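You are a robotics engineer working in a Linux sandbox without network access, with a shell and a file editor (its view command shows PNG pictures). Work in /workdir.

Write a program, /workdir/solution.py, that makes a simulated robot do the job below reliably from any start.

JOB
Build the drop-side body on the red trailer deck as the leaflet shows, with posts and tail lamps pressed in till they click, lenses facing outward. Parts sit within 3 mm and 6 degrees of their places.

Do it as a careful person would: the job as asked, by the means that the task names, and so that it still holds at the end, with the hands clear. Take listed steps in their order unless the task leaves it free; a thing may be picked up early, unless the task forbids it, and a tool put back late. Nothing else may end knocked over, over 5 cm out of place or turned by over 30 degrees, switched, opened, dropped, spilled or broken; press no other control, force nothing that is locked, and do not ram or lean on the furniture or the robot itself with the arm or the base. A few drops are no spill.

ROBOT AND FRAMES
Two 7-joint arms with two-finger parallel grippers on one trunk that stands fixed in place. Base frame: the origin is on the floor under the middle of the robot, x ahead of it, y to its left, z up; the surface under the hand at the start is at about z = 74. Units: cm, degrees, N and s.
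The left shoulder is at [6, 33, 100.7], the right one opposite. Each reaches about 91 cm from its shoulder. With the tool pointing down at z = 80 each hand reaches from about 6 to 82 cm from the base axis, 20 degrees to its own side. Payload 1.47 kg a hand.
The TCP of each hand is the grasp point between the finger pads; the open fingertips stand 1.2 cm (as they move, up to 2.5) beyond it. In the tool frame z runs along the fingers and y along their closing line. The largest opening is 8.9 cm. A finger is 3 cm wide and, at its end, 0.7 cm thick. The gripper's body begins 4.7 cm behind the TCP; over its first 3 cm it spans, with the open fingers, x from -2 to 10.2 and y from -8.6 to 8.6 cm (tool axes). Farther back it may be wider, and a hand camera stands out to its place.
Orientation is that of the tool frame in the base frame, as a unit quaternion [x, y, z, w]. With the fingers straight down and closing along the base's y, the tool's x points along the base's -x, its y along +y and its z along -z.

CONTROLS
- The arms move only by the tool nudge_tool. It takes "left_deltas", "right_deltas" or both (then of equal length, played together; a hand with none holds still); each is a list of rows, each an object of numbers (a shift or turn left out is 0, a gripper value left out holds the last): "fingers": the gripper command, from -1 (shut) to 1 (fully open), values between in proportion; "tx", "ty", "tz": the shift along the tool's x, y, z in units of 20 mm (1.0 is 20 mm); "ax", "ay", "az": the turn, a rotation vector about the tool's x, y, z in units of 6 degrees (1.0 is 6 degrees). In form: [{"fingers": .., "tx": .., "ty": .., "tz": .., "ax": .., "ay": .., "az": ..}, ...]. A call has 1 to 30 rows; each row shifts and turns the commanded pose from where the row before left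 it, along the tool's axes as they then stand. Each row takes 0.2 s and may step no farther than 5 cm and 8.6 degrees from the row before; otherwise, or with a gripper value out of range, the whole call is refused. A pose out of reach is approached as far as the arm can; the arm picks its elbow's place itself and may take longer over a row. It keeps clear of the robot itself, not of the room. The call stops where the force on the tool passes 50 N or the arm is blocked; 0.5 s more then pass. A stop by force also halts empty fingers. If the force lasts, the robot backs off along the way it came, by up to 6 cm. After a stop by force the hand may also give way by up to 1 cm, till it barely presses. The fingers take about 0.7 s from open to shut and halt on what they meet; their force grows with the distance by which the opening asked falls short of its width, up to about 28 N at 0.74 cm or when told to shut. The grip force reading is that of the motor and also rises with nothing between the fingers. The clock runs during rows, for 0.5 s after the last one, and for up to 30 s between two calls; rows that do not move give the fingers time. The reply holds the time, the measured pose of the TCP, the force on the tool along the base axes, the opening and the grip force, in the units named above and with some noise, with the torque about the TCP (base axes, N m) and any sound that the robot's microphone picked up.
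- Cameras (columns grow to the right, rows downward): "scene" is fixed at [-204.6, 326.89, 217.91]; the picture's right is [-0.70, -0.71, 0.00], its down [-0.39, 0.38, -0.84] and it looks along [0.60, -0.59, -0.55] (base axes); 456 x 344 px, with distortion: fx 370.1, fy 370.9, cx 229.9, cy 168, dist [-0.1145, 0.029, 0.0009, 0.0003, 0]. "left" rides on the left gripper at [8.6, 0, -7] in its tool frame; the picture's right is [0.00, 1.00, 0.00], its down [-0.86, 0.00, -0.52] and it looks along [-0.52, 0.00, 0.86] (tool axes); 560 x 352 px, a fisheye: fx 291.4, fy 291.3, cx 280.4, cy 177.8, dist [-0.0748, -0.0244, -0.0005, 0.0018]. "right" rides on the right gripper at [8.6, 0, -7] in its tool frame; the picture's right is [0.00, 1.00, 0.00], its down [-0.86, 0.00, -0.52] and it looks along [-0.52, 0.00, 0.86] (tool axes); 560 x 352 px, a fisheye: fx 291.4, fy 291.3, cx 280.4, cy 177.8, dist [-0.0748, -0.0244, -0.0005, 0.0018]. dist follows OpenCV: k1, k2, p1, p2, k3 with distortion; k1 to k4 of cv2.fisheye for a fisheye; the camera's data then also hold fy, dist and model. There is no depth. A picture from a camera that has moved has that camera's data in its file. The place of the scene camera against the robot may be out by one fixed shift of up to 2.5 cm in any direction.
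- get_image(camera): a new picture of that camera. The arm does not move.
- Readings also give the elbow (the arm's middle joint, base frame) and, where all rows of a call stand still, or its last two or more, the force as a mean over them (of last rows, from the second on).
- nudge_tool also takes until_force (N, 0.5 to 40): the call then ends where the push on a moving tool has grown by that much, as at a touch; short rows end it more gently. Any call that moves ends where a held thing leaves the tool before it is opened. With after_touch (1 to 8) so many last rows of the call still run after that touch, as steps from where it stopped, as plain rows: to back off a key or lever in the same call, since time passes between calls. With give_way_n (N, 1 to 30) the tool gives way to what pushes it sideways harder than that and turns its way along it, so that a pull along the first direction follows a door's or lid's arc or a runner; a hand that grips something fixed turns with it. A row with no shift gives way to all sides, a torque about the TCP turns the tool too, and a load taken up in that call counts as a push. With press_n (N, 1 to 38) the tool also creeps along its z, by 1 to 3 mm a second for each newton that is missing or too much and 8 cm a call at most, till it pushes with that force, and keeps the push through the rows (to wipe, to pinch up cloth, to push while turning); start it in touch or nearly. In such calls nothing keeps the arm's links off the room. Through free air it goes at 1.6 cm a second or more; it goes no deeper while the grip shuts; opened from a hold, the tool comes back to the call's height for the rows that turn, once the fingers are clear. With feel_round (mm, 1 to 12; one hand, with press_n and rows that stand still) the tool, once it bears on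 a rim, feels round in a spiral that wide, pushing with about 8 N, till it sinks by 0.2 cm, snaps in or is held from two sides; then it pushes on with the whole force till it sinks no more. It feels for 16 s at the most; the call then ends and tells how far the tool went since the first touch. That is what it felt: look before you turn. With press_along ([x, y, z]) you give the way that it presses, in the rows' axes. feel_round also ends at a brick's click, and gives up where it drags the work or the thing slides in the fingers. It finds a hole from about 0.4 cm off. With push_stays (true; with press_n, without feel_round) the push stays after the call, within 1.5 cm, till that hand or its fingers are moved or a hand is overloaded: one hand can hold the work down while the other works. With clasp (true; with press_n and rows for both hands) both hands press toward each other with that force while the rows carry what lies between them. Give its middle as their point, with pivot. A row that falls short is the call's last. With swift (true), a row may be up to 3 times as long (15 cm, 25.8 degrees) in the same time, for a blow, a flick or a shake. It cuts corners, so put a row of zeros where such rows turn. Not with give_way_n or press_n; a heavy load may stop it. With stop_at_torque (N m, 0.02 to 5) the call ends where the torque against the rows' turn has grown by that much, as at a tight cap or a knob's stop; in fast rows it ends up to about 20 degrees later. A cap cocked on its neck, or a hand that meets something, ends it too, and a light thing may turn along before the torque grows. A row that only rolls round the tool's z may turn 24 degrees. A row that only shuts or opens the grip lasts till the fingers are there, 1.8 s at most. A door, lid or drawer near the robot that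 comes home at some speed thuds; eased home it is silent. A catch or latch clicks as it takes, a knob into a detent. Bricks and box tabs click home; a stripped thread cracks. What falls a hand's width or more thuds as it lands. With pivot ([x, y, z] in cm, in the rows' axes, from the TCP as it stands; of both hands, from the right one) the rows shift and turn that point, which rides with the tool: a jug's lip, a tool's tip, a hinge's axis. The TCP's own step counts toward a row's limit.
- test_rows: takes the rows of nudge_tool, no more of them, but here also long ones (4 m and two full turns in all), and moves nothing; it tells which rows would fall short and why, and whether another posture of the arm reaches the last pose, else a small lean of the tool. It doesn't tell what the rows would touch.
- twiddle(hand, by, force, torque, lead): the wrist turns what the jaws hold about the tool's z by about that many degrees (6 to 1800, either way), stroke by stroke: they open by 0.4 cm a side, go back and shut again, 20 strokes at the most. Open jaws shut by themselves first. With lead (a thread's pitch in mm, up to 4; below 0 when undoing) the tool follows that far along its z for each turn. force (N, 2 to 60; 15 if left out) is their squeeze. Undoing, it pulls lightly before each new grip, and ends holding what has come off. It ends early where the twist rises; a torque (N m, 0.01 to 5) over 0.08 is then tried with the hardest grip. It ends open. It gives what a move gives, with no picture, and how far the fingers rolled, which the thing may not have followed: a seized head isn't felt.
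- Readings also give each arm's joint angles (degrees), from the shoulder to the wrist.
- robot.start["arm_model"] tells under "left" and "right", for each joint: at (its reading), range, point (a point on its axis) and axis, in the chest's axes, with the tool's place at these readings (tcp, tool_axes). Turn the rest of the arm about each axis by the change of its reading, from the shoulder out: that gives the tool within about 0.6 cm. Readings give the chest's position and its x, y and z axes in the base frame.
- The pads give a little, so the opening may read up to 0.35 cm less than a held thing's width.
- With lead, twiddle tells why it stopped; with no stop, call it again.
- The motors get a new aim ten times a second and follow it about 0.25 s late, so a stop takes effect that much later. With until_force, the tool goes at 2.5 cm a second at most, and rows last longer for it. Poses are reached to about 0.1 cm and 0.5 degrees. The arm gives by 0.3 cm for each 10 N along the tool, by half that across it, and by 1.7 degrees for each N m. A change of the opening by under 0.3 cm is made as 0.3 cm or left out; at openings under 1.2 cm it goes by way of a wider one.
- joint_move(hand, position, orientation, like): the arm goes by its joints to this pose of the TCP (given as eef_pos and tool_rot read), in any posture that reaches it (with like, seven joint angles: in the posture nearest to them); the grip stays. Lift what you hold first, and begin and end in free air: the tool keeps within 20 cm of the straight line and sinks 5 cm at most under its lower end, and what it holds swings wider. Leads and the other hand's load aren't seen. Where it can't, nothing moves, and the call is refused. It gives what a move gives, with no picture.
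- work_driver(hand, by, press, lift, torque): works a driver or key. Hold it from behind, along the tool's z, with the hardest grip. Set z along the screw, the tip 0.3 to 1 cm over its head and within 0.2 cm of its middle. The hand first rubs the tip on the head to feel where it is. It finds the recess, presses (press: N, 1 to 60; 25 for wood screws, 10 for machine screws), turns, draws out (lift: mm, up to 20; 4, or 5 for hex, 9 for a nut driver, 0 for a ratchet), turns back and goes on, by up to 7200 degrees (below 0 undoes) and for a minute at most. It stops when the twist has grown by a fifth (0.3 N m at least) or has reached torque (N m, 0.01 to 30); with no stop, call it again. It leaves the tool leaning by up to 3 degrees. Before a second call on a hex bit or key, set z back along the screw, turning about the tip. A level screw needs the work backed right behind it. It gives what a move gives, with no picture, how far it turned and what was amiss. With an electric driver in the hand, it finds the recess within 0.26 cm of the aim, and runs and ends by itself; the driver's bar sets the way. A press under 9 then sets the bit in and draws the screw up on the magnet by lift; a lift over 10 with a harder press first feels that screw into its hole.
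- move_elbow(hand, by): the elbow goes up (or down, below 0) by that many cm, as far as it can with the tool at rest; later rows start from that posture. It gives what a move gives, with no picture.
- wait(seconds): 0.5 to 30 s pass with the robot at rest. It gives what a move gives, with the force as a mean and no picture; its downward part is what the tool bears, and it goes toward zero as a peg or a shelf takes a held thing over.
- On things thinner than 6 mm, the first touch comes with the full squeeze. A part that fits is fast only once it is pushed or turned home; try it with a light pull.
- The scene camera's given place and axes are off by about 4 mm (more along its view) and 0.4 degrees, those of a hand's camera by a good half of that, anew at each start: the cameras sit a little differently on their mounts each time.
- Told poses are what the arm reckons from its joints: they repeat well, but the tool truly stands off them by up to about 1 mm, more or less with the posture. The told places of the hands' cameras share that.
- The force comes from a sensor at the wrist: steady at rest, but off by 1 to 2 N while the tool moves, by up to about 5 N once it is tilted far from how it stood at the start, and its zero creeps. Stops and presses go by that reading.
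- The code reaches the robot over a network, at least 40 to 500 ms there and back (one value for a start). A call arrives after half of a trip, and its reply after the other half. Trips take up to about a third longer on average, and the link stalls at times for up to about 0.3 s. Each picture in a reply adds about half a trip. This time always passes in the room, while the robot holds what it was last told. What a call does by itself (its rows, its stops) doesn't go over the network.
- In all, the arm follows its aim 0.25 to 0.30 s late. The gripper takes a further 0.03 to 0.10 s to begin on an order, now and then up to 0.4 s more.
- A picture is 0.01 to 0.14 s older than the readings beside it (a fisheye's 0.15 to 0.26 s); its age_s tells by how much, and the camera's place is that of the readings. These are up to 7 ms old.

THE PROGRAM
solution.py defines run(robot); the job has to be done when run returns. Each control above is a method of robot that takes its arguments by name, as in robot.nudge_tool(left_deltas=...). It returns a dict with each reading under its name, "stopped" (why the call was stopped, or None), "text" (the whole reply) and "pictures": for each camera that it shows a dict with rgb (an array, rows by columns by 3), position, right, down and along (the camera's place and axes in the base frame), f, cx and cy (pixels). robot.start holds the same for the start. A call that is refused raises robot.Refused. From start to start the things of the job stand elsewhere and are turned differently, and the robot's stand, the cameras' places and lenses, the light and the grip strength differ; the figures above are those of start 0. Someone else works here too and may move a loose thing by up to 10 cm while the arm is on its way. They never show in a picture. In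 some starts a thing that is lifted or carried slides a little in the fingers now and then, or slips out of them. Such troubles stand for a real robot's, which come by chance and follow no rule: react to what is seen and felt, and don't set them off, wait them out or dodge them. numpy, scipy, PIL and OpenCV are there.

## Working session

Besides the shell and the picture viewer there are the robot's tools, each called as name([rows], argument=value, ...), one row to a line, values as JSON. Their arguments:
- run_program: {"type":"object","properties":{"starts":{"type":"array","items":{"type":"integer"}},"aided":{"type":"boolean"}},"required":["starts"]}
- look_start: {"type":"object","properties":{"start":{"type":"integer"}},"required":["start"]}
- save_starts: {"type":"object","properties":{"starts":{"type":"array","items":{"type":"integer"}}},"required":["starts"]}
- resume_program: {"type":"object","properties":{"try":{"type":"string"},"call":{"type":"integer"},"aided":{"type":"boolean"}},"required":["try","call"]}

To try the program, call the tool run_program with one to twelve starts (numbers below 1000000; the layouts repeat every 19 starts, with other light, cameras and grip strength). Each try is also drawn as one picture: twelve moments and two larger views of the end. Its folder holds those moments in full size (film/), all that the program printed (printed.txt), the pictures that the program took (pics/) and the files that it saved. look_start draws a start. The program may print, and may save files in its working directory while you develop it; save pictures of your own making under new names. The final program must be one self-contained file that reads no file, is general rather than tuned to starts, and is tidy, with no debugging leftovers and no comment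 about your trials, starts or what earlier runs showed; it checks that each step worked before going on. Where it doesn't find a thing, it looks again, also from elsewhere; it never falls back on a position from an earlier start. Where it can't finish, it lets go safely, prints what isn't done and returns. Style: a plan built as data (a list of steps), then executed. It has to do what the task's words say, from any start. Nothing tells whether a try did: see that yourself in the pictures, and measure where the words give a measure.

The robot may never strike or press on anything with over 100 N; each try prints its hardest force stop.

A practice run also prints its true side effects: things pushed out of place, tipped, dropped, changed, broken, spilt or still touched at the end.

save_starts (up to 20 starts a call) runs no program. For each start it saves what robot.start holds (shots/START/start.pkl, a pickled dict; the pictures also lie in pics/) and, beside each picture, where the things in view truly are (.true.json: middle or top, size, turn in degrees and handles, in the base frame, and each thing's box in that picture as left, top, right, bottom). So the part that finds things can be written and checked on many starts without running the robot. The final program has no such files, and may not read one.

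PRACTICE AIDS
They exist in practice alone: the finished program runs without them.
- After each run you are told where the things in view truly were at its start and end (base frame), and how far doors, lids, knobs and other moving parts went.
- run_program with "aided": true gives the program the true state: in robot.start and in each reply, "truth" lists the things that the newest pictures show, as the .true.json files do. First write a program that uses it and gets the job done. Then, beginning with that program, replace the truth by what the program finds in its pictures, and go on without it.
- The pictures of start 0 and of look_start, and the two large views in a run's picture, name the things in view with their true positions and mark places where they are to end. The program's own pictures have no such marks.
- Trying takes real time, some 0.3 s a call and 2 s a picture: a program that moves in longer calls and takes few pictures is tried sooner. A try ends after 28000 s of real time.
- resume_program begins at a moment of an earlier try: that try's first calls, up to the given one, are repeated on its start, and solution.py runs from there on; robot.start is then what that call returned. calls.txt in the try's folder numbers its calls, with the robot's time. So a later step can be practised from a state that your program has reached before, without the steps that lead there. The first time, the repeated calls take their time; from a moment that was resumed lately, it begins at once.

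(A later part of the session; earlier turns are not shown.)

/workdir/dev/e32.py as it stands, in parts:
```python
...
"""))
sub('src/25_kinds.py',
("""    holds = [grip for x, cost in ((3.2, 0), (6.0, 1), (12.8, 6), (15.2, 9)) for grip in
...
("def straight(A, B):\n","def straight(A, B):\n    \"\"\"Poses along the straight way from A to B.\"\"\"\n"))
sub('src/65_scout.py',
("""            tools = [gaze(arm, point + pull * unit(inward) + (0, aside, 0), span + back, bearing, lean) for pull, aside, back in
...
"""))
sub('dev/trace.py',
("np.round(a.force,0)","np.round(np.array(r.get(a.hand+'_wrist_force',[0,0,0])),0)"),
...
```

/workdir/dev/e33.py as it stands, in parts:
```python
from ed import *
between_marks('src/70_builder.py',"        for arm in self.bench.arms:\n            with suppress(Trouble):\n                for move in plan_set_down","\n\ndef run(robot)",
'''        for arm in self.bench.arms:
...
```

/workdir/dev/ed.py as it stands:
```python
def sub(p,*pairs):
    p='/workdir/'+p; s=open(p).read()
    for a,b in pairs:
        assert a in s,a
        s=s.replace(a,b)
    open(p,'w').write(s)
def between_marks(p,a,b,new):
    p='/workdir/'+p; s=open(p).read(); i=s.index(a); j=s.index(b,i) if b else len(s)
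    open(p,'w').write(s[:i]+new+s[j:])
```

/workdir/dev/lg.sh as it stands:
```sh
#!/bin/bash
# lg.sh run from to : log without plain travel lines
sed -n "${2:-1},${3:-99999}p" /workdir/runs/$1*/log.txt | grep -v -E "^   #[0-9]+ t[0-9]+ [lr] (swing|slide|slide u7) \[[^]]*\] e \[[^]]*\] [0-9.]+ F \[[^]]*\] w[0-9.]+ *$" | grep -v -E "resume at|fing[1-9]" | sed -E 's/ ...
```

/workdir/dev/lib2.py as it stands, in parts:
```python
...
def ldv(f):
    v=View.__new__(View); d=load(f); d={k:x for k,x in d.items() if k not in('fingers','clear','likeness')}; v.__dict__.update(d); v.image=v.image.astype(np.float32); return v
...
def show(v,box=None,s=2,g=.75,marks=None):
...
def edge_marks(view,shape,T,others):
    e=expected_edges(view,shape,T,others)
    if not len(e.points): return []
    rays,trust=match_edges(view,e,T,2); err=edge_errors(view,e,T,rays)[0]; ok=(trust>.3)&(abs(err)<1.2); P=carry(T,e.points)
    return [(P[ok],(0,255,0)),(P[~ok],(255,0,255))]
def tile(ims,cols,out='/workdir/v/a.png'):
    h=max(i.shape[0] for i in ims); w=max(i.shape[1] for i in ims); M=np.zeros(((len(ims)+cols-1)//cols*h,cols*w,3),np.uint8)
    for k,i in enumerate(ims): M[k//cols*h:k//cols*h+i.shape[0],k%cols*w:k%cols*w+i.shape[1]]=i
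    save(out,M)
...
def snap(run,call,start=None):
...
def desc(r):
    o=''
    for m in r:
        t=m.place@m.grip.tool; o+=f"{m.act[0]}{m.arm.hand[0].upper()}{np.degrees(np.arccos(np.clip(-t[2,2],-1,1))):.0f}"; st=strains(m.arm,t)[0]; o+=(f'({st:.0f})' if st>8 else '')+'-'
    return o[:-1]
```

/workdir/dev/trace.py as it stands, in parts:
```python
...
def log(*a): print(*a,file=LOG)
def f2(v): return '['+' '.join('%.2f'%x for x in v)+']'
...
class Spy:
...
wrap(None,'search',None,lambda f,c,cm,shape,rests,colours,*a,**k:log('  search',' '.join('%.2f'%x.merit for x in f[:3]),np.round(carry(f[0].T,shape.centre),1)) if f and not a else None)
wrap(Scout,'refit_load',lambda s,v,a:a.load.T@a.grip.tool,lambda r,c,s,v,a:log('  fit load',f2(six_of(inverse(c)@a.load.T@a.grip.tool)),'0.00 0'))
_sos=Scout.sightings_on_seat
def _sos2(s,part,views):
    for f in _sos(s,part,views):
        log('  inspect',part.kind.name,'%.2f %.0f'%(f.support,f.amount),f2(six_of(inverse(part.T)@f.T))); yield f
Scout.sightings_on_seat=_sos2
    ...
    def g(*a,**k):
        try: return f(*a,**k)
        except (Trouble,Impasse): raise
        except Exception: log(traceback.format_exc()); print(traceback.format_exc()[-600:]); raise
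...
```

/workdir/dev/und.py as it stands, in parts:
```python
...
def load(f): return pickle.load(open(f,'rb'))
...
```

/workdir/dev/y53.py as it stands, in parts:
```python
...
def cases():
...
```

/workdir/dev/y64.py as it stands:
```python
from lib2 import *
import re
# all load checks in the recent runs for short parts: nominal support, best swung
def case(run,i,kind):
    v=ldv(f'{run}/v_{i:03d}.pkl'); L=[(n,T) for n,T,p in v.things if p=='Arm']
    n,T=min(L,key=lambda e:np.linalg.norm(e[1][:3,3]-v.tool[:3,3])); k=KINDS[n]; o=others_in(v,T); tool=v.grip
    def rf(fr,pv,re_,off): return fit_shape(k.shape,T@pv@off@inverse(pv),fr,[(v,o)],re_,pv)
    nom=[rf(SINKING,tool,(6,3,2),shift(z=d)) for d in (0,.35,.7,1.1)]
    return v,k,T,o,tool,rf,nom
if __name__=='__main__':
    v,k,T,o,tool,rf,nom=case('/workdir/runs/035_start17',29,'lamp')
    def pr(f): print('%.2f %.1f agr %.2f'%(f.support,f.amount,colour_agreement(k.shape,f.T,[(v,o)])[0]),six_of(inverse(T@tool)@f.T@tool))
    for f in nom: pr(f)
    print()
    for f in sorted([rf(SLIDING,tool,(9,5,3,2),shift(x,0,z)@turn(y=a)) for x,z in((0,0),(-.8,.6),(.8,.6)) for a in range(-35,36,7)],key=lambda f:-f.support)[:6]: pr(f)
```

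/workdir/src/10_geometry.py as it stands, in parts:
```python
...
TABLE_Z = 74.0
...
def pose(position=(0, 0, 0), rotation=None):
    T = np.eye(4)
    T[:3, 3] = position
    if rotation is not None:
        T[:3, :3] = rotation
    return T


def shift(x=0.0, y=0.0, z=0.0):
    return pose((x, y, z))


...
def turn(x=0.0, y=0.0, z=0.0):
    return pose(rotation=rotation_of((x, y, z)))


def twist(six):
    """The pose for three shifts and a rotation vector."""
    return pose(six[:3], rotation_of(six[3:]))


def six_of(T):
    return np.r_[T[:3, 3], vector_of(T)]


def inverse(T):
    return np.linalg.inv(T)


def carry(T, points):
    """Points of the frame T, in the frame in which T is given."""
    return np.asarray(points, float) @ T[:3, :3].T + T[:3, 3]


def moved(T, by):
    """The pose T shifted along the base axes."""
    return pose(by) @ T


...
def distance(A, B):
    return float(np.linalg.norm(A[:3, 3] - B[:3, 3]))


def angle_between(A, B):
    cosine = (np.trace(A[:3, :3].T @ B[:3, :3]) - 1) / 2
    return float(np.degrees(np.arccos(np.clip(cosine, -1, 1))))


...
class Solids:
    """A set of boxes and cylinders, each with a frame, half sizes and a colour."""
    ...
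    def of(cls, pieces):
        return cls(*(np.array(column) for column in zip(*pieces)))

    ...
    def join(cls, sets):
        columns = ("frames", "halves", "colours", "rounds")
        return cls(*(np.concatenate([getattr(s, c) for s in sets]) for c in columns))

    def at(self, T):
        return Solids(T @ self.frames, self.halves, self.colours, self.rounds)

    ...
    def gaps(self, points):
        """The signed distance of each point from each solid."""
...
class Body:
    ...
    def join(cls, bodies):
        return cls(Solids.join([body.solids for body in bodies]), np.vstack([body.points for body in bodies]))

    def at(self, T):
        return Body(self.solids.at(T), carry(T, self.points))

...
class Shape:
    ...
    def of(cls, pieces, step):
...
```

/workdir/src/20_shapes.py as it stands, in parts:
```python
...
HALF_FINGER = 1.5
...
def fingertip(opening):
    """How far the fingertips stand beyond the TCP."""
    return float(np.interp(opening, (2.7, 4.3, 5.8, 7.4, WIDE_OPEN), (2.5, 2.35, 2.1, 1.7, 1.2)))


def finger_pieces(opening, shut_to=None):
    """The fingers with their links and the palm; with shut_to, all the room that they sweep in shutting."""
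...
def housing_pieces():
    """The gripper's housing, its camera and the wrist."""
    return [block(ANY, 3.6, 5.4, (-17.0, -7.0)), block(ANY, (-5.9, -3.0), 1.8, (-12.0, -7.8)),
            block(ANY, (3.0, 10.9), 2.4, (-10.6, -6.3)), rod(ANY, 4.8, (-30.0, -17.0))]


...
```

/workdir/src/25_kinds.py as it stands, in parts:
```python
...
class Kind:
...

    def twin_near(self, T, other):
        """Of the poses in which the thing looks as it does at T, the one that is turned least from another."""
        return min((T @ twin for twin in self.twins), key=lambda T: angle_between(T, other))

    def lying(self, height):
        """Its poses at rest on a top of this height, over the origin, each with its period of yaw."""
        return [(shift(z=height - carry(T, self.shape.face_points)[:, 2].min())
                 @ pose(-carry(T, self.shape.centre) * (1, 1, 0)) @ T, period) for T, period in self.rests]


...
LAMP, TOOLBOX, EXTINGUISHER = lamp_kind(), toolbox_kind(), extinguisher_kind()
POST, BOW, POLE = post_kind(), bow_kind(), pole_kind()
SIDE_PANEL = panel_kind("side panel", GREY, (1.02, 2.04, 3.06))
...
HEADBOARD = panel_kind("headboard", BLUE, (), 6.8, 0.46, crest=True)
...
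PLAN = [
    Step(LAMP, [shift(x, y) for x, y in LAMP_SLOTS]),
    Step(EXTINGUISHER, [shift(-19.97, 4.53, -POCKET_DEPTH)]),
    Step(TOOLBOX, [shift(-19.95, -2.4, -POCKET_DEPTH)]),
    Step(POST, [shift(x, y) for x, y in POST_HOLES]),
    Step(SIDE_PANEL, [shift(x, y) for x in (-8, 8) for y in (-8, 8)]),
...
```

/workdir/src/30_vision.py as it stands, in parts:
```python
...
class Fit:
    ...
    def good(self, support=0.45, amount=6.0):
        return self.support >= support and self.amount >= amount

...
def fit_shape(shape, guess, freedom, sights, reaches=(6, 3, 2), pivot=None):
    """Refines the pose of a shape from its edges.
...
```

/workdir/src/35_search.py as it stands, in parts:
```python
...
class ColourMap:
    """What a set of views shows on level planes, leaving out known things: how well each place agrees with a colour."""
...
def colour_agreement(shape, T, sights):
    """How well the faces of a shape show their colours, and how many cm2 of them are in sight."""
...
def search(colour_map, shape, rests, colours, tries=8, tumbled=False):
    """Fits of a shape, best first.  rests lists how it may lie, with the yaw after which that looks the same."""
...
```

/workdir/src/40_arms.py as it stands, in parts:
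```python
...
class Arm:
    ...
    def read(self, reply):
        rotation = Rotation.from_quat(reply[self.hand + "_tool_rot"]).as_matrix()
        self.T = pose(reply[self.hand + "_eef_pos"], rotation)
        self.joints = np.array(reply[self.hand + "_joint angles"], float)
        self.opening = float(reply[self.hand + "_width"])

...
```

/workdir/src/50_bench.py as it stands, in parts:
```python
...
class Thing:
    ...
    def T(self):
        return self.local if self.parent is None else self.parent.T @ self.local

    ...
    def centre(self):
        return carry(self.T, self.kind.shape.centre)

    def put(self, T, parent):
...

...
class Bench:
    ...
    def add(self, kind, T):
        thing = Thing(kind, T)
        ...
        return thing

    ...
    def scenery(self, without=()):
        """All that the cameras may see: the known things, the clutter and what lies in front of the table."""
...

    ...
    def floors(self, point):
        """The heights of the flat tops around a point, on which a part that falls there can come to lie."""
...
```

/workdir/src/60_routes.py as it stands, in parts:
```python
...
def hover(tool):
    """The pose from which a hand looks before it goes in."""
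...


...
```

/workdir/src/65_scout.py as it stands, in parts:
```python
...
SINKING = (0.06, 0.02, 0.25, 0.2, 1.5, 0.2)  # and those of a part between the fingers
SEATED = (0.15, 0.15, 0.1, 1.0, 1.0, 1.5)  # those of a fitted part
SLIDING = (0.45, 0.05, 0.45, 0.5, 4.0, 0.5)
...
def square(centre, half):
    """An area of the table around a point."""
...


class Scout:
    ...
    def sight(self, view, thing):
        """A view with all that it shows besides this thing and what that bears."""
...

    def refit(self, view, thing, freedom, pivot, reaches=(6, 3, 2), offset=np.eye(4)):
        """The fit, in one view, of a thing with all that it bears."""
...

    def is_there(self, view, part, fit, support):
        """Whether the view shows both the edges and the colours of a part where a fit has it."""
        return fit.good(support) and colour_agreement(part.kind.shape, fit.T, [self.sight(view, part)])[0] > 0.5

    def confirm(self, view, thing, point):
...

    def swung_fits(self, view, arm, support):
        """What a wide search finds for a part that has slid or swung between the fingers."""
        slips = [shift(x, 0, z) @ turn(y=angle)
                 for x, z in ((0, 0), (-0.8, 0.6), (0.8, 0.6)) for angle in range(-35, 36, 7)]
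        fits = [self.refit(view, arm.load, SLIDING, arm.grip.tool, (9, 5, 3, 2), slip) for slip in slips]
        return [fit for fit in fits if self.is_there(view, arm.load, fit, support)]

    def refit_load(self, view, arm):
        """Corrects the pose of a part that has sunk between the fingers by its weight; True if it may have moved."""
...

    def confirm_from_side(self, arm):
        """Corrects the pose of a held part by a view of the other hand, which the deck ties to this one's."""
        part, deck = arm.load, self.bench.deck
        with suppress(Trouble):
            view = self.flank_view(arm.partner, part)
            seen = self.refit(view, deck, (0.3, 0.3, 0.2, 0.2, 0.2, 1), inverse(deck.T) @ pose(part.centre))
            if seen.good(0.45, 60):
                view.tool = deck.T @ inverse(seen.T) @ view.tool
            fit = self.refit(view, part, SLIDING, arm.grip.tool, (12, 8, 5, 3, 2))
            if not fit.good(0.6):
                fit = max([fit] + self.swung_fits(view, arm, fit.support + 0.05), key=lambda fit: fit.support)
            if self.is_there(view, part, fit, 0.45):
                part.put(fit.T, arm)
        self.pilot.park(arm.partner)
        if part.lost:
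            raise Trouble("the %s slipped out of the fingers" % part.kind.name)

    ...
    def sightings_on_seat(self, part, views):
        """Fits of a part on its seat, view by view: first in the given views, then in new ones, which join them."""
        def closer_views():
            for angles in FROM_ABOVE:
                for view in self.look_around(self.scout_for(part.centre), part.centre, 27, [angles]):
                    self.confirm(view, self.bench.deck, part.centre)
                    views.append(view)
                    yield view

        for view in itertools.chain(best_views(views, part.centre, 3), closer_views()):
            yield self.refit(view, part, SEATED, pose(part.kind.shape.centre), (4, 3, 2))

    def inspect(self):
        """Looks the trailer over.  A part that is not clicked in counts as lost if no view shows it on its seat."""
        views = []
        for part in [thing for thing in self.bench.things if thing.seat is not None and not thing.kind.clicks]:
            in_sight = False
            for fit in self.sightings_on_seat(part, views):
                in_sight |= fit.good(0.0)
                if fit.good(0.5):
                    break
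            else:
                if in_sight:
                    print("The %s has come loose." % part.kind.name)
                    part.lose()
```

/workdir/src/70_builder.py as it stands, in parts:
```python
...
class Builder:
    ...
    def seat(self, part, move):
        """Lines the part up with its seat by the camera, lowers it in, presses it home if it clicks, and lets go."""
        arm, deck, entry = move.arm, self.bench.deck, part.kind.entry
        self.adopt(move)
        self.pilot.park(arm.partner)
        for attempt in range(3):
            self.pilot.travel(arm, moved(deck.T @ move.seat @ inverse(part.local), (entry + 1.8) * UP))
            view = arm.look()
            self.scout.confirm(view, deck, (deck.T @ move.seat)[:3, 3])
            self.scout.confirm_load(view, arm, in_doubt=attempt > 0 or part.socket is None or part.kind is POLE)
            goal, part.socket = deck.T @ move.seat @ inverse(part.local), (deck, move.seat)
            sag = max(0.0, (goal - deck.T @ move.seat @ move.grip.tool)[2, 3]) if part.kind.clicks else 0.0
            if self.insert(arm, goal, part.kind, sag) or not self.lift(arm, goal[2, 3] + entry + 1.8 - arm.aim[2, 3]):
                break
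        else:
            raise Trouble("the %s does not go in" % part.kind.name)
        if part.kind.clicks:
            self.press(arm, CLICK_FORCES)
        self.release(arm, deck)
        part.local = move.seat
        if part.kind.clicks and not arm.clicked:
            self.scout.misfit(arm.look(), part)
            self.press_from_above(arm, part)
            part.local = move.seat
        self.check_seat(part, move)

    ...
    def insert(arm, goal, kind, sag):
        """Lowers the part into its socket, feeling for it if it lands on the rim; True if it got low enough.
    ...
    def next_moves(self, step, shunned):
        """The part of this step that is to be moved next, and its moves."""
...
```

```bash
cd /workdir/dev && cat > y69.py <<'E'
from y64 import *
def contact(k,tool):
    w=min(k.grips,key=lambda g:np.abs(g.tool-tool).sum()).width
    P=carry(inverse(tool),k.shape.face_points); t=(abs(P[:,0])<HALF_FINGER)&(P[:,2]<fingertip(w))&(abs(P[:,1])>w/2-.2)
    return tool@pose(P[t].mean(axis=0)*(1,0,1))
R=[]
for f in sorted(glob.glob('/workdir/runs/0[23][0-9]_*/log.txt')):
    run=f[:-8]
    if int(run.split('/')[-1][:3])<26 or not glob.glob(run+'/v_0*.pkl'): continue
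    L=open(f).read().split('\n'); cur=''; look=''
    for i,l in enumerate(L):
        if re.match(r'[A-Z]{4,} ',l): cur=l
        if ' look ' in l: look=l.split()[-1]
        if l.startswith('  fit load') and re.search('lamp|post|toolbox|exting',cur) and not cur.startswith('TAKE'):
            try: v,k,T,o,tool,rf,nom=case(run,int(look),'')
            except Exception as e: continue
            if max(f.support for f in nom)>.6: continue
            C=contact(k,tool); slope=max(-20,round(np.degrees(np.arctan2(-v.tool[2,0],-v.tool[2,2])),-1))
            fits={(dr,sw):rf(SINKING if sw==0 else (0.06,0.02,0.25,0.2,3,0.2),C@turn(y=slope),(6,3,2),shift(z=dr)@turn(y=sw)) for dr in (0,.35,.7,1.1) for sw in (0,-7,7,-14,14,-21,21,-28,28) if sw==0 or dr in(0,.7)}
            F=[(q,f.support,f.amount,six_of(inverse(T@C)@f.T@C)) for q,f in fits.items()]; R.append((run[14:],look,cur,F))
pickle.dump(R,open('y69.pkl','wb'))
E
time OMP_NUM_THREADS=1 python y69.py
cat > y70.py <<'E'
import pickle,numpy as np
np.set_printoptions(precision=2,suppress=True,linewidth=190)
R=pickle.load(open('y69.pkl','rb')); print(len(R))
sc=lambda f:f[1]-.3*np.linalg.norm(f[3][:3])-.008*abs(f[3][4])
for run,look,cur,F in R:
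    n=max([f for f in F if f[0][1]==0],key=sc); b=max(F,key=sc)
    if abs(b[3][4])>4 and b[1]>n[1]+.05: print(run,look,cur[:30],'nom %.2f'%n[1],n[3][[0,2,4]],'best %.2f %.0f'%b[1:3],b[3][[0,2,4]],'gain %.2f'%(sc(b)-sc(n)))
E
python y70.py
```

```text
218
026_start32 022 OFFER tail lamp left lean 43 a nom 0.49 [-0.01  0.01  0.52] best 0.60 70 [ 0.04  0.07 -5.05] gain 0.05
026_start34 016 OFFER tail lamp left lean 49 a nom 0.59 [ 0.01  0.07 -0.63] best 0.73 84 [-0.13  0.06 -9.63] gain 0.04
026_start36 022 SEAT tail lamp right lean 15 a nom 0.24 [ 0.01  0.03 -0.  ] best 0.43 58 [ 0.02  0.04 14.01] gain 0.08
026_start37 018 OFFER tail lamp left lean 43 a nom 0.55 [-0.   -0.01 -0.4 ] best 0.63 62 [-0.04 -0.03  6.81] gain 0.02
027_start38 023 OFFER tail lamp left lean 43 a nom 0.41 [-0.03 -0.03  0.11] best 0.61 64 [ 0.01  0.02 -4.99] gain 0.18
027_start50 020 OFFER tail lamp right lean 43  nom 0.39 [-0.03 -0.03  0.34] best 0.64 65 [ 0.02  0.03 -5.26] gain 0.22
027_start55 022 SEAT tail lamp right lean 15 a nom 0.29 [0.01 0.08 0.06] best 0.39 28 [ 0.02  0.18 -7.12] gain 0.02
028_start49 020 OFFER tail lamp left lean 43 a nom 0.58 [-0.07 -0.06  1.04] best 0.64 70 [-0.   -0.   -4.21] gain 0.06
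028_start51 016 OFFER tail lamp left lean 43 a nom 0.41 [-0.01 -0.    0.24] best 0.61 68 [ 0.03  0.05 -4.77] gain 0.15
028_start52 020 SEAT tail lamp right lean 0 at nom 0.54 [-0.01 -0.08 -0.06] best 0.87 40 [-0.01  0.1  -8.45] gain 0.26
028_start52 031 REST tail lamp right lean 45 a nom 0.60 [-0.17  0.48 -0.07] best 0.85 70 [ -0.21   0.45 -15.83] gain 0.13
028_start53 016 OFFER tail lamp left lean 49 a nom 0.54 [-0.    0.03 -0.34] best 0.74 84 [-0.17  0.05 -9.1 ] gain 0.08
028_start60 018 OFFER tail lamp left lean 43 a nom 0.50 [-0.02 -0.01  0.44] best 0.66 67 [ 0.02  0.05 -4.71] gain 0.12
032_start53 016 OFFER tail lamp left lean 49 a nom 0.54 [ 0.01  0.05 -0.46] best 0.75 83 [-0.19  0.11 -9.45] gain 0.08
032_start53 025 OFFER tail lamp left lean 49 a nom 0.54 [ 0.02  0.07 -0.64] best 0.74 85 [ -0.17   0.09 -10.21] gain 0.09
032_start54 016 OFFER tail lamp right lean 43  nom 0.53 [-0.02 -0.04 -0.54] best 0.60 68 [-0.   -0.01 -4.43] gain 0.05
032_start56 016 OFFER tail lamp left lean 43 a nom 0.51 [0.   0.01 0.41] best 0.58 58 [0.   0.   7.77] gain 0.01
032_start57 018 OFFER tail lamp left lean 43 a nom 0.57 [0.04 0.05 0.41] best 0.66 61 [0.01 0.01 5.45] gain 0.06
033_start65 022 OFFER tail lamp left lean 49 a nom 0.55 [-0.03  0.11 -0.53] best 0.87 72 [-0.12  0.01 -9.06] gain 0.24
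033_start67 022 OFFER tail lamp left lean 43 a nom 0.51 [-0.01 -0.    0.22] best 0.58 61 [-0.06 -0.06  5.82] gain 0.00
033_start70 022 OFFER tail lamp left lean 43 a nom 0.53 [ 0.01  0.01 -0.14] best 0.62 66 [ 0.01  0.01 -5.17] gain 0.05
035_start12 016 OFFER tail lamp right lean 43  nom 0.48 [0.   0.02 0.86] best 0.53 63 [-0.01 -0.01  4.52] gain 0.02
035_start17 029 SEAT tail lamp right lean 15 a nom 0.29 [-0.02 -0.07 -0.08] best 0.39 57 [ 0.01  0.03 14.02] gain 0.00
035_start17 037 REST tail lamp right lean 30 a nom 0.59 [0.01 0.03 0.76] best 0.72 66 [ -0.05  -0.17 -10.63] gain 0.01
real	3m11.938s
user	3m8.008s
sys	0m1.089s
```

```bash
cd /workdir && cat src/62_travel.py && sed -n 1,140p src/60_routes.py
```

```text
# ---------------------------------------------------------------- getting about

TRUNK = Shape.of([block(ANY, (-20, 14), 24, (60, 150))], 4.0).body


def straight(A, B):
    """Poses along the straight way from A to B."""
    count = 1 + int(max(distance(A, B) / 2.5, angle_between(A, B) / 12))
    return [between(A, B, (i + 1) / count) for i in range(count)]


class Pilot:
    """Takes a hand from place to place without touching anything."""

    def __init__(self, bench):
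        self.bench = bench

    def room_for(self, arm):
        other_hand = hand_body(round(arm.partner.opening, 1)).at(arm.partner.T)
        return Body.join([self.bench.room(without=[arm.load]), other_hand])

    @staticmethod
    def aloft(arm, T, height, pull):
        """The pose T, raised till all that the hand bears is at this height, and drawn in to within easy reach."""
        T = moved(T, UP * max(0.0, height - arm.body.at(T).points[:, 2].min()))
        inward = np.array([44 - T[0, 3], 22 * arm.side - T[1, 3], 0])
        poses = [moved(T, unit(inward) * min(by, np.linalg.norm(inward))) for by in pull + np.arange(0, 40, 2)]
        joints, strain = arm.kinematics.solve(poses)
        best = int(np.argmin(np.maximum(strain, 15)))
        return poses[best], joints[best], np.isfinite(strain[best])

    def ways(self, arm, target):
        """Poses over the hand and over its target, with the posture there, between which it can swing freely."""
        room, body = self.room_for(arm), arm.body
        with_trunk = Body.join([room, TRUNK])
        for back, pull, rise in sorted(itertools.product((0, 12), (0, 8, 16, 28), (3, 8, 15)), key=sum):
            ends = [self.aloft(arm, T @ shift(z=-back), self.bench.top() + rise, pull) for T in (arm.aim, target)]
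            (first, here, _), (last, there, reached) = ends
            if abs(here - arm.joints).max() > 60:
                here = arm.joints
            swing = arm.kinematics.forward(np.linspace(here, there, 3 + int(abs(there - here).max() / 8)))[0]
            leaving = itertools.dropwhile(lambda T: body.at(T).touches(room), [arm.aim] + straight(arm.aim, first))
            if reached and not (any(body.at(T).touches(with_trunk, 1.5) for T in swing[1:])
                                or any(body.at(T).touches(room) for T in [*leaving, *straight(target, last)])):
                yield first, last, there

    def travel(self, arm, target):
        """Brings the hand to the target, which lies in free air."""
        near = distance(arm.aim, target) < 12 and angle_between(arm.aim, target) < 20
        if not near or any(arm.body.at(T).touches(self.room_for(arm)) for T in straight(arm.aim, target)):
            for first, last, posture in self.ways(arm, target):
                if distance(arm.aim, first) > 0.5:
                    arm.slide(first, pace=2.5)
                if arm.swing(last, posture):
                    break
            else:
                raise Trouble("there is no clear way for the %s hand" % arm.hand)
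        for _ in range(2):
            before = arm.aim
            there = distance(before, target) < 0.05 and angle_between(before, target) < 0.3
            if not there and not arm.slide(target, until_force=7):
                arm.slide(before, pace=2.0)
                raise Trouble("the %s hand met something on its way" % arm.hand)

    def park(self, arm):
        if distance(arm.T, arm.berth) > 1:
            self.travel(arm, arm.berth)


# ---------------------------------------------------------------- the way of a part to its seat

PASS_COST, REST_COST, DRAG_COST, FAILURE_COST = 20.0, 25.0, 5.0, 15.0
HARD, DEAREST = 25.0, 200.0  # the costs of a hard route and of one that is not tried
MIDDLE = np.array([46.0, 0.0])  # of the area that both hands reach well
EASY_REACH = 66.0  # from a shoulder, for a hand that points down
COMB_SHIFTS = sorted((np.array([x, y, 0.0]) for x in range(0, -13, -2) for y in range(-12, 13, 2) if x or y),
                     key=np.linalg.norm)


@dataclass(eq=False)
class Move:
    """One act of one arm: "take", "offer", "rest", "drag", "sweep" or "seat", with the part at the given pose."""
    act: str
    arm: Arm
    grip: Grip
    place: np.ndarray
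    seat: np.ndarray = None


def hover(tool):
    """The pose from which a hand looks before it goes in."""
    return shift(-2, 0, 3) @ tool @ shift(z=-5)


def threshold(tool):
    """The pose from which a hand goes straight in."""
    return tool @ shift(z=-3)


def strains(arm, tools, lift=3.0):
    """How hard it is for the arm to come to each of these poses and to rise from it."""
    tools = np.array(tools).reshape(-1, 4, 4)
    from_berth = [np.linalg.norm((tools @ shift(z=z) - arm.partner.berth)[:, :2, 3], axis=1) for z in (0, -WRIST)]
    costs, usable = np.full(len(tools), np.inf), (tools[:, 2, 2] < 0.1) & (np.minimum(*from_berth) > 18)
    tools = tools[usable]
    stages = np.stack([tools, hover(tools), shift(z=lift) @ tools])
    camera_low = np.maximum(0, -tools[:, 2, 0])
    costs[usable] = arm.kinematics.solve(stages)[1].reshape(3, -1).max(axis=0) + 6 * camera_low
    return costs


def has_room(grip, place, room):
    """Whether a hand can come to this grip on a part at this place."""
    tool = place @ grip.tool
    hand = hand_body(grip.opening)
    return not any(body.touches(room) for body in (grip.body.at(place), hand.at(threshold(tool)), hand.at(hover(tool))))


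class Router:
    """Searches for the cheapest moves that bring a part to one of the seats.

    A part goes there in one hand if it can; else it is passed to the other hand or laid down and taken anew.
    """

    def __init__(self, bench, part, seats, shunned=()):
        self.bench, self.part, self.seats, self.shunned = bench, part, seats, shunned
        self.grips, self.room = part.kind.grips, bench.room(without=[part])
        self.verdicts = {}

    def route(self):
        """The cost and the moves; no moves if there is no way."""
        queue, order, reached = [], itertools.count(), set()

        def extend(route, cost, options):
            for extra, moves in options:
                if cost + extra < DEAREST:
                    heapq.heappush(queue, (cost + extra, next(order), route, moves))

        arm = self.part.parent
        if isinstance(arm, Arm):
            extend([], 0.0, self.onward(arm, arm.grip, FAILURE_COST * len(self.shunned)))
        else:
            extend([], 0.0, self.takes(self.part.T))
        while queue:
            cost, _, route, moves = heapq.heappop(queue)
            first, last = moves[0], moves[-1]
            state = (last.arm, last.grip.hold) if last.act == "take" else id(last.place)
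            if state in reached or not self.is_free(last):
                continue
            if first.place is None:
                extend(route, cost, self.meetings(*moves))
            elif last.act == "seat":
                return cost, route + moves
            else:
                reached.add(state)
                options = self.onward(last.arm, last.grip) if last.act == "take" else self.takes(last.place)
                extend(route + moves, cost, options)
        return np.inf, []

    def is_free(self, move):
        if move not in self.verdicts:
            self.verdicts[move] = has_room(move.grip, move.place, self.room)
        return self.verdicts[move]

    def toll(self, grip):
        """What a grip costs for having failed before."""
        return FAILURE_COST * self.shunned.count(grip)

    def takes(self, place):
        """The ways to take the part from this place, with their costs."""
        return [(strain + grip.cost + self.toll(grip), [Move("take", arm, grip, place)]) for arm in self.bench.arms
                for grip, strain in zip(self.grips, strains(arm, [place @ grip.tool for grip in self.grips]))]

    @cached_property
    def seatings(self):
        """For each arm and hold: the ways to seat the part, with their costs."""
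        seatings = defaultdict(list)
        for arm, seat in itertools.product(self.bench.arms, self.seats):
            place = self.bench.deck.T @ seat
            tools = place @ np.array([grip.tool for grip in self.grips])
            lean = np.degrees(np.arccos(np.clip(-tools[:, 2, 2], -1, 1)))
            for grip, cost in zip(self.grips, strains(arm, tools, self.part.kind.entry + 2) + (lean / 12) ** 2):
                if cost < DEAREST:
                    seatings[arm, grip.hold].append((cost + self.toll(grip), Move("seat", arm, grip, place, seat)))
        return seatings

    def best_seating(self, arm, grip):
        """The cheapest way to seat the part from this grip: a list of one or none."""
        options = sorted(self.seatings[arm, grip.hold], key=lambda option: option[0])
        return list(itertools.islice((option for option in options if self.is_free(option[1])), 1))

    def onward(self, arm, grip, doubt=0.0):
        """What can follow once this arm holds the part by this grip.  Doubt makes passing it on dearer."""
        options = [(cost, [move]) for cost, move in self.best_seating(arm, grip)]
        for other in self.grips:
            if np.linalg.norm(carry(grip.tool - other.tool, (0, 0, -WRIST))) > 22:  # the wrists keep apart
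                passing = [Move("offer", arm, grip, None), Move("take", arm.partner, other, None)]
                options += [(PASS_COST + doubt + cost + other.cost, passing + [move])
                            for cost, move in self.best_seating(arm.partner, other)]
        return options + self.rests(arm, grip, self.rest_places)

    def rests(self, arm, grip, places):
        """The ways to lay the part down at these places, with their costs."""
        moves = [Move("rest", arm, twin, place) for twin in self.grips if twin.hold == grip.hold for place in places]
        costs = REST_COST + strains(arm, [move.place @ move.grip.tool for move in moves])
        return [(cost, [move]) for move, cost in zip(moves, costs) if cost < DEAREST]
```

```bash
cd /workdir/dev && cat > y71.py <<'E'
from lib2 import *
B=snap('035_start17',600); b=B.bench
part,moves=B.next_moves(PLAN[1],[]); m=moves[0]; print(desc(moves)); tool=part.T@m.grip.tool; h=hover(tool); print('tool',tool[:3,3],'hover',h[:3,3]); print(h[:3,:3])
P=finger_pieces(2.93)+housing_pieces(); 
for name,T in(('hover',h),('stop',pose((64.12,-30.31,91.51),h[:3,:3])),('tool',tool)):
    S=Solids.of(P).at(T)
    for t in b.things:
        if t.kind in(BOW,HEADBOARD,POST,SIDE_PANEL):
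            pts=carry(t.T,t.kind.shape.face_points); g=S.gaps(pts)
            if g.min()<2: i,j=np.unravel_index(g.argmin(),g.shape); print(name,t.kind.name,t.centre,'piece',i,'gap %.2f'%g.min(),'tool frame',carry(inverse(T),pts[j]))
E
python y71.py
```

```text
tR30(15)-sR30(15)
tool [ 64.63 -29.1   82.1 ] hover [ 64.74 -30.45  89.44]
[[ 0.72 -0.55 -0.42]
 [-0.48 -0.84  0.27]
 [-0.5   0.   -0.87]]
hover roof bow [ 60.97 -24.36  87.7 ] piece 2 gap 0.80 tool frame [-2.04  2.86  1.46]
stop roof bow [ 60.97 -24.36  87.7 ] piece 0 gap 0.11 tool frame [-1.5   1.77  2.59]
tool headboard [ 60.96 -24.38  81.9 ] piece 0 gap 0.37 tool frame [-1.78  2.39  2.52]
tool post [ 60.52 -32.37  80.98] piece 4 gap 1.20 tool frame [-2.52  4.79 -1.36]
tool roof bow [ 60.97 -24.36  87.7 ] piece 4 gap 0.85 tool frame [-2.19  4.43 -1.34]
```

```bash
cd /workdir && cat > dev/e34.py <<'E'
import sys; sys.path.insert(0,'/workdir/dev')
from ed import *
sub('src/25_kinds.py',('''    def twin_near(self, T, other):''','''    def pinch(self, grip):
        """The frame in the middle of what the pads touch, about which the part can swing."""
        points = carry(inverse(grip.tool), self.shape.face_points)
        beyond = np.maximum(np.abs(points[:, 0]) - HALF_FINGER, points[:, 2] - fingertip(grip.width))
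        gaps = np.maximum(beyond, 0) + grip.width / 2 - np.abs(points[:, 1])
        return grip.tool @ pose(points[gaps < gaps.min() + 0.2].mean(axis=0) * (1, 0, 1))

    def twin_near(self, T, other):'''))
between_marks('src/65_scout.py','    def swung_fits(','    def confirm_from_side(','''    def refit_load(self, view, arm, in_doubt=False):
        """Corrects the pose of a part that has sunk or swung between the fingers; True if it may have moved."""
        def sunk_fits(drops, swings):
            return [self.refit(view, part, SINKING, pinch @ turn(y=slope), offset=shift(z=drop) @ turn(y=swing))
                    for slope in slopes for drop in drops for swing in swings]

        def slip_of(fit):
            return six_of(inverse(part.T @ pinch) @ fit.T @ pinch)

        def worth(fit):
            return fit.support - 0.3 * np.linalg.norm(slip_of(fit)[:3]) - 0.008 * abs(slip_of(fit)[4])

        part, pinch = arm.load, arm.load.kind.pinch(arm.grip)
        slopes = {max(-20, round(np.degrees(np.arctan2(-T[2, 0], -T[2, 2])), -1)) for T in (arm.T, arm.took_at)}
        fits = [fit for fit in sunk_fits((0, 0.35, 0.7, 1.1), [0]) if fit.good(0.4)]
        if not part.kind.is_long and (in_doubt or not any(fit.good(0.62) for fit in fits)):
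            swung = sunk_fits((0, 0.7), (-27, -21, -15, -10, -5, 5, 10, 15, 21, 27))
            fits += [fit for fit in swung if self.is_there(view, part, fit, 0.5 if in_doubt else 0.7)]
        if not fits:
            return True
        slip = slip_of(max(fits, key=worth))
        slid = np.linalg.norm(slip[:3]) > 0.25 or abs(slip[4]) > 2.5
        part.put(part.T @ pinch @ twist(slip if slid else 0.3 * slip) @ inverse(pinch), arm)
        return slid or not any(fit.good(0.5) for fit in fits)

    def confirm_load(self, view, arm, in_doubt=False):
        """Checks how a part sits in the hand.  A long one is seen only edge on: in doubt, the other hand looks."""
        if (self.refit_load(view, arm, in_doubt) or in_doubt) and arm.load.kind.is_long:
            self.confirm_from_side(arm)

''')
sub('src/65_scout.py',
('''                fit = max([fit] + self.swung_fits(view, arm, fit.support + 0.05), key=lambda fit: fit.support)
''','''                swung = [self.refit(view, part, SLIDING, arm.grip.tool, (9, 5, 3, 2), shift(x, 0, z) @ turn(y=swing))
                         for x, z in ((0, 0), (-0.8, 0.6), (0.8, 0.6)) for swing in range(-35, 36, 7)]
                better = [other for other in swung if self.is_there(view, part, other, fit.support + 0.05)]
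                fit = max([fit] + better, key=lambda fit: fit.support)
'''),
('''    def is_there(self, view, part, fit, support):
        """Whether the view shows both the edges and the colours of a part where a fit has it."""
        return fit.good(support) and colour_agreement(part.kind.shape, fit.T, [self.sight(view, part)])[0] > 0.5
''','''    def is_there(self, view, part, fit, support, tint=0.5):
        """Whether the view shows both the edges and the colours of a part where a fit has it."""
        return fit.good(support) and colour_agreement(part.kind.shape, fit.T, [self.sight(view, part)])[0] > tint
'''),
('''            yield self.refit(view, part, SEATED, pose(part.kind.shape.centre), (4, 3, 2))''','''            yield view, self.refit(view, part, SEATED, pose(part.kind.shape.centre), (4, 3, 2))'''),
('''            for fit in self.sightings_on_seat(part, views):
                in_sight |= fit.good(0.0)
                if fit.good(0.5):''','''            for view, fit in self.sightings_on_seat(part, views):
                in_sight |= fit.good(0.0)
                if self.is_there(view, part, fit, 0.5, 0.25):'''))
sub('src/70_builder.py',('''            self.scout.confirm_load(view, arm, in_doubt=attempt > 0 or part.socket is None or part.kind is POLE)
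''','''            loosely_known = part.kind is POLE or (part.kind.is_long and part.socket is None)
            self.scout.confirm_load(view, arm, in_doubt=attempt > 0 or loosely_known)
'''))
sub('src/62_travel.py',('distance(A, B) / 2.5, angle_between(A, B) / 12','distance(A, B) / 1.5, angle_between(A, B) / 10'))
sub('dev/trace.py',("lambda s,v,a:a.load.T@a.grip.tool,lambda r,c,s,v,a:","lambda s,v,a,*x:a.load.T@a.grip.tool,lambda r,c,s,v,a,*x:"),
("""    for f in _sos(s,part,views):""","""    for v,f in _sos(s,part,views):"""),("f2(six_of(inverse(part.T)@f.T))); yield f","f2(six_of(inverse(part.T)@f.T))); yield v,f"))
E
cat dev/ed.py; python dev/e34.py && ./build.sh dev/trace.py && cd dev && python - <<'E'
from lib2 import *
for k in (LAMP,TOOLBOX,EXTINGUISHER,POST,SIDE_PANEL,HEADBOARD,BOW,POLE):
    seen=set(); o=[]
    for g in k.grips:
        if g.hold in seen: continue
        seen.add(g.hold); o.append((inverse(g.tool)@k.pinch(g))[[0,2],3])
    o=np.array(o); print(k.name,len(o),'x',o[:,0].min(),o[:,0].max(),'z',o[:,1].min(),o[:,1].max())
E
cat y59.py; python y53.py | tail -12
```

```text
def sub(p,*pairs):
    p='/workdir/'+p; s=open(p).read()
    for a,b in pairs:
        assert a in s,a
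        s=s.replace(a,b)
    open(p,'w').write(s)
def between_marks(p,a,b,new):
    p='/workdir/'+p; s=open(p).read(); i=s.index(a); j=s.index(b,i) if b else len(s)
    open(p,'w').write(s[:i]+new+s[j:])
2768 solution.py
tail lamp 78 x -1.232114337986427 1.232114337986427 z 1.9043749999999982 2.23266583003926
toolbox 50 x -0.9672413793103454 0.9410714285714291 z 1.1396428571428565 2.041575138700752
fire extinguisher 27 x -1.144871259352182 1.144871259352182 z 1.5879999999999996 2.4559659845296253
post 32 x -0.8316934370631764 0.8316934370631764 z 1.2820261437908496 1.996602020953932
side panel 104 x -1.151904460407363 1.151904460407363 z 1.1729426099386135 2.286535450847878
headboard 106 x -1.1744784399566957 1.1744784399566965 z 1.195951603958787 1.9298308711542846
roof bow 84 x -8.996338789017251 8.996338789017257 z 0.48984728560935586 6.155239186606426
ridge pole 46 x -1.1058085691666584 1.1058085691666584 z 1.1794085268998487 2.149999999999999
from y53 import *
cs=list(cases())
for n in map(int,sys.argv[1:]):
    c=cs[n]; b,part,cm,rests=setup(c); shape=part.kind.shape
    t=time.time(); fits=search(cm,shape,rests,part.kind.colours,tumbled=True); f=fits[0]
    T=f.T; flat=level(T,rests); leans=shape.offset(flat,T)>.3; part.put(T if leans else flat,None)
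    step=[s for s in PLAN if s.kind is part.kind][0]; t1=time.time()-t
    seats=[s for s in step.seats if not any(x.seat is s for x in b.things)]
    print(n,c['kind'],c['line'][8:].replace('NoneType ','').replace('truth None',''),'\n    %.2f'%f.merit,carry(f.T,shape.centre),f.T[2,:3],'leans' if leans else 'flat','%.0fs'%t1,desc(plan_moves(b,part,seats) or plan_clearing(b,part) or plan_sweep(b,part)))
73 035_start12 424 side panel 0.39 [32.80 -18.45 87.10] up [0.88 -0.47 0.02] truth ('[1.10 13.95 -6.20]', 0)
74 035_start12 445 side panel 0.2 [91.14 8.81 75.31] up [0.12 0.99 -0.06] truth ('[-35.14 -18.41 5.59]', 0)
75 035_start17 52 tail lamp 0.67 [48.38 23.50 74.60] up [1.00 0.00 0.00] 
76 035_start17 124 tail lamp 0.59 [24.02 -27.75 79.33] up [1.00 0.02 -0.08] truth ('[0.08 -0.05 -0.13]', 90)
77 035_start17 465 side panel 0.43 [40.81 1.49 77.92] up [0.22 0.03 0.97] truth ('[0.09 -0.09 -0.02]', 13)
78 035_start17 486 side panel 0.74 [38.83 2.75 74.30] up [0.00 1.00 0.00] truth ('[0.17 0.05 0.00]', 88)
79 035_start3 346 side panel 0.6 [42.02 29.38 76.03] up [0.00 -0.02 1.00] truth ('[-0.02 -0.18 0.27]', 0)
80 035_start3 477 fire extinguisher 0.2 [52.20 -13.70 79.25] up [-0.80 0.44 -0.40] truth ('[-6.90 17.40 4.55]', 0)
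81 035_start66 372 side panel 0.33 [36.23 11.43 78.25] up [-0.36 0.54 0.76] truth ('[-0.23 -0.33 -1.95]', 0)
82 035_start66 390 side panel 0.03 [35.97 11.09 76.24] up [-0.01 0.01 1.00] truth ('[0.03 0.01 0.06]', 0)
83 035_start66 535 fire extinguisher 0.52 [43.29 10.05 74.61] up [-1.00 0.00 0.00] truth ('[0.01 -0.05 -0.01]', 91)
84 035_start66 596 toolbox 0.88 [37.60 5.66 75.53] up [0.00 0.00 1.00] truth ('[0.00 0.04 -0.03]', 0)
```

```bash
cd /workdir && python - <<'E'
import sys; sys.path.insert(0,'/workdir/dev')
from ed import *
sub('src/25_kinds.py',("np.maximum(beyond, 0) + grip.width / 2 - np.abs(points[:, 1])","np.maximum(beyond, 0) + np.abs(np.abs(points[:, 1]) - grip.width / 2)"))
E
cd dev && python - <<'E'
from lib2 import *
for k in (LAMP,TOOLBOX,EXTINGUISHER,POST,SIDE_PANEL,HEADBOARD,BOW,POLE):
    seen=set(); o=[]
    for g in k.grips:
        if g.hold in seen: continue
        seen.add(g.hold); o.append((inverse(g.tool)@k.pinch(g))[[0,2],3])
    o=np.array(o); print(k.name,len(o),'x %.2f %.2f z %.2f %.2f'%(o[:,0].min(),o[:,0].max(),o[:,1].min(),o[:,1].max()))
E
cat y53.py; cd ..; dev/lg.sh 035_start12 644 712
```

```text
tail lamp 78 x -1.23 1.23 z 1.90 2.23
toolbox 50 x -0.97 1.01 z 1.16 2.04
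fire extinguisher 27 x -1.14 1.14 z 1.59 2.46
post 32 x -0.83 0.83 z 1.28 2.00
side panel 104 x -1.15 1.15 z 1.17 2.29
headboard 106 x -1.17 1.17 z 1.20 1.93
roof bow 84 x -0.95 0.95 z 1.33 2.32
ridge pole 46 x -1.06 1.06 z 1.27 2.15
from lib2 import *
def cases():
    for f in sorted(glob.glob('/workdir/runs/0[2-9]*/log.txt')+glob.glob('/workdir/runs/019*/log.txt')):
        L=open(f).read().split('\n'); run=f.split('/')[-2]; cur=None
        for i,l in enumerate(L):
            if l.startswith('== resume'): call=int(l.split()[-1])
            if 'FIND AGAIN' in l: cur=dict(run=run,call=call,kind=l.split('AGAIN ')[1],views=[],merit=None)
            elif cur and ' look ' in l: cur['views'].append(int(l.split()[-1]))
            elif cur and re.match(r'  search [0-9]',l): cur['merit']=float(l.split()[1])
            elif cur and 'FOUND' in l:
                cur['at']=np.array([float(x) for x in re.search(r'\[(.*?)\]',l).group(1).split()]); cur['line']=l
                if cur['merit'] is not None and KINDS[cur['kind']].entry: yield cur
                cur=None
def setup(c):
    B=snap(c['run'],c['call']); b=B.bench; part=[t for t in b.things if t.lost and t.kind.name==c['kind']][0]
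    vs=[ldv(f"/workdir/runs/{c['run']}/v_{i:03d}.pkl") for i in c['views']]
    known=b.scenery(without=[part]+[a.load for a in b.arms]); shape=part.kind.shape; centre=c['at']
    rests=[r for h in b.floors(centre) for r in part.kind.lying(h)]
    cm=ColourMap(best_views(vs,centre,4),known,square(centre,8+1.5*shape.radius))
    return b,part,cm,rests
if __name__=='__main__':
    cs=list(cases()); print(len(cs))
    for i,c in enumerate(cs): print(i,c['run'],c['call'],c['kind'],c['merit'],c['line'][8:].replace('NoneType ','').replace('truth None',''))
INSPECT
 #414 look r 077
 fit deck [0.05 0.38 0.03 0.04 -0.00 0.11] 0.75 705
 fit side panel [0.00 -0.00 -0.00 0.00 0.00 -0.17] 0.05 72
 inspect side panel 0.05 72 [0.00 -0.00 -0.00 0.00 0.00 -0.17]
 #416 look r 078
 fit deck [-0.15 -0.13 -0.04 -0.02 -0.00 -0.10] 0.75 810
 fit side panel [-0.01 0.01 0.00 0.01 -0.01 -0.31] 0.05 50
 inspect side panel 0.05 50 [-0.01 0.01 0.00 0.01 -0.01 -0.31]
 #418 look r 079
 fit deck [0.10 -0.00 -0.05 -0.04 0.00 0.07] 0.72 656
 fit side panel [-0.00 0.01 0.00 -0.01 0.00 -0.07] 0.18 78
 inspect side panel 0.18 78 [-0.00 0.01 0.00 -0.01 0.00 -0.07]
 #420 look r 080
 fit deck [-0.07 0.01 -0.00 -0.01 0.01 0.10] 0.72 626
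 fit side panel [-0.01 -0.13 -0.01 0.28 0.01 0.18] 0.21 75
 inspect side panel 0.21 75 [-0.01 -0.12 -0.01 0.28 0.01 0.18]
 fit side panel [-0.00 0.08 0.00 1.01 -0.02 0.02] 0.84 60
 inspect side panel 0.84 60 [-0.00 0.12 0.00 1.01 -0.02 0.02]
 fit side panel [-0.01 -0.12 0.00 -0.71 0.02 -0.08] 0.76 37
 inspect side panel 0.76 37 [-0.01 -0.15 0.00 -0.71 0.02 -0.08]
 fit side panel [-0.00 0.03 0.00 0.34 -0.14 0.39] 0.78 32
 inspect side panel 0.78 32 [0.00 0.04 0.00 0.34 -0.14 0.39]
 fit tailgate [0.00 0.02 -0.01 -0.03 -0.14 -0.22] 0.89 4
 inspect tailgate 0.89 4 [0.01 0.02 -0.01 -0.03 -0.14 -0.22]
 fit tailgate [0.00 0.04 -0.02 -0.11 -0.04 -0.11] 0.83 12
 inspect tailgate 0.83 12 [0.00 0.04 -0.02 -0.11 -0.04 -0.11]
 fit toolbox [0.14 0.00 -0.01 0.01 0.13 0.14] 0.26 27
 inspect toolbox 0.26 27 [0.14 0.00 -0.01 0.01 0.13 0.14]
 fit toolbox [0.00 -0.03 -0.00 -0.03 -0.00 0.00] 0.12 31
 inspect toolbox 0.12 31 [0.00 -0.03 -0.00 -0.03 -0.00 0.00]
 fit toolbox [0.15 -0.04 -0.03 0.05 0.10 -0.01] 0.25 32
 inspect toolbox 0.25 32 [0.15 -0.04 -0.03 0.05 0.10 -0.01]
 #424 look r 081
 fit deck [-0.07 0.04 -0.02 -0.01 0.00 -0.07] 0.88 461
 fit toolbox [-0.02 -0.02 0.00 0.02 -0.01 -0.12] 0.55 37
 inspect toolbox 0.55 37 [-0.02 -0.02 0.00 0.02 -0.01 -0.12]
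 fit fire extinguisher [0.02 0.00 0.00 0.00 -0.03 0.00] 0.92 6
 inspect fire extinguisher 0.92 6 [0.02 0.00 0.00 0.00 -0.03 0.00]
 FIND AGAIN side panel
 #428 look r 082
 #430 look r 083
 #432 look r 084
 search 0.39 0.23 0.23 [ 32.8 -18.5 87.1]
 #434 look r 085
 #436 look r 086
 #438 look r 087
 FOUND [32.80 -18.45 87.10] up [0.88 -0.47 0.02] NoneType truth ('[1.10 13.95 -6.20]', 0)
TAKE side panel right lean 89 at [33.99 -20.42 87.06] real 1026
```

```bash
cd /workdir/dev && cat > y72.py <<'E'
from y53 import *
c=list(cases())[73]; B=snap(c['run'],c['call']); b=B.bench; part=[t for t in b.things if t.lost][0]
vs=[ldv(f"/workdir/runs/{c['run']}/v_{i:03d}.pkl") for i in c['views']]
known=b.scenery(without=[part]); shape=part.kind.shape; centre=np.r_[part.centre[:2],TABLE_Z+2]
rests=[r for h in b.floors(centre) for r in part.kind.lying(h)]
fits=search(ColourMap(vs[:3],known,square(centre,16+shape.radius)),shape,rests,part.kind.colours,tumbled=True)
f=fits[0]; print(f.merit,f.support,f.amount,carry(f.T,shape.centre))
for v in vs:
    o=Solids.join([known,v.fingers]); g=fit_shape(shape,f.T,(.01,)*6,[(v,o)],(2,)); print(v.name,'%.2f %.0f'%(g.support,g.amount),colour_agreement(shape,f.T,[(v,o)]))
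tile([show(v,None,1.2,marks=edge_marks(v,shape,f.T,Solids.join([known,v.fingers]))) for v in vs],3)
E
OMP_NUM_THREADS=1 python y72.py
```

```text
0.40230357498077285 0.4751385213712362 35.408088520100826 [ 32.69 -18.54  86.85]
082 0.37 21 (0.9963078207125323, 4.92737839861291)
083 0.61 14 (0.9956368345723586, 1.819333470451388)
084 0.07 35 (0.9367004597106482, 6.074624921717596)
085 0.09 37 (0.8919595829522327, 1.8311230679366308)
086 0.03 73 (0.3655130511124843, 28.40579554283007)
087 0.05 67 (0.4164305383027432, 33.15291142283925)
```

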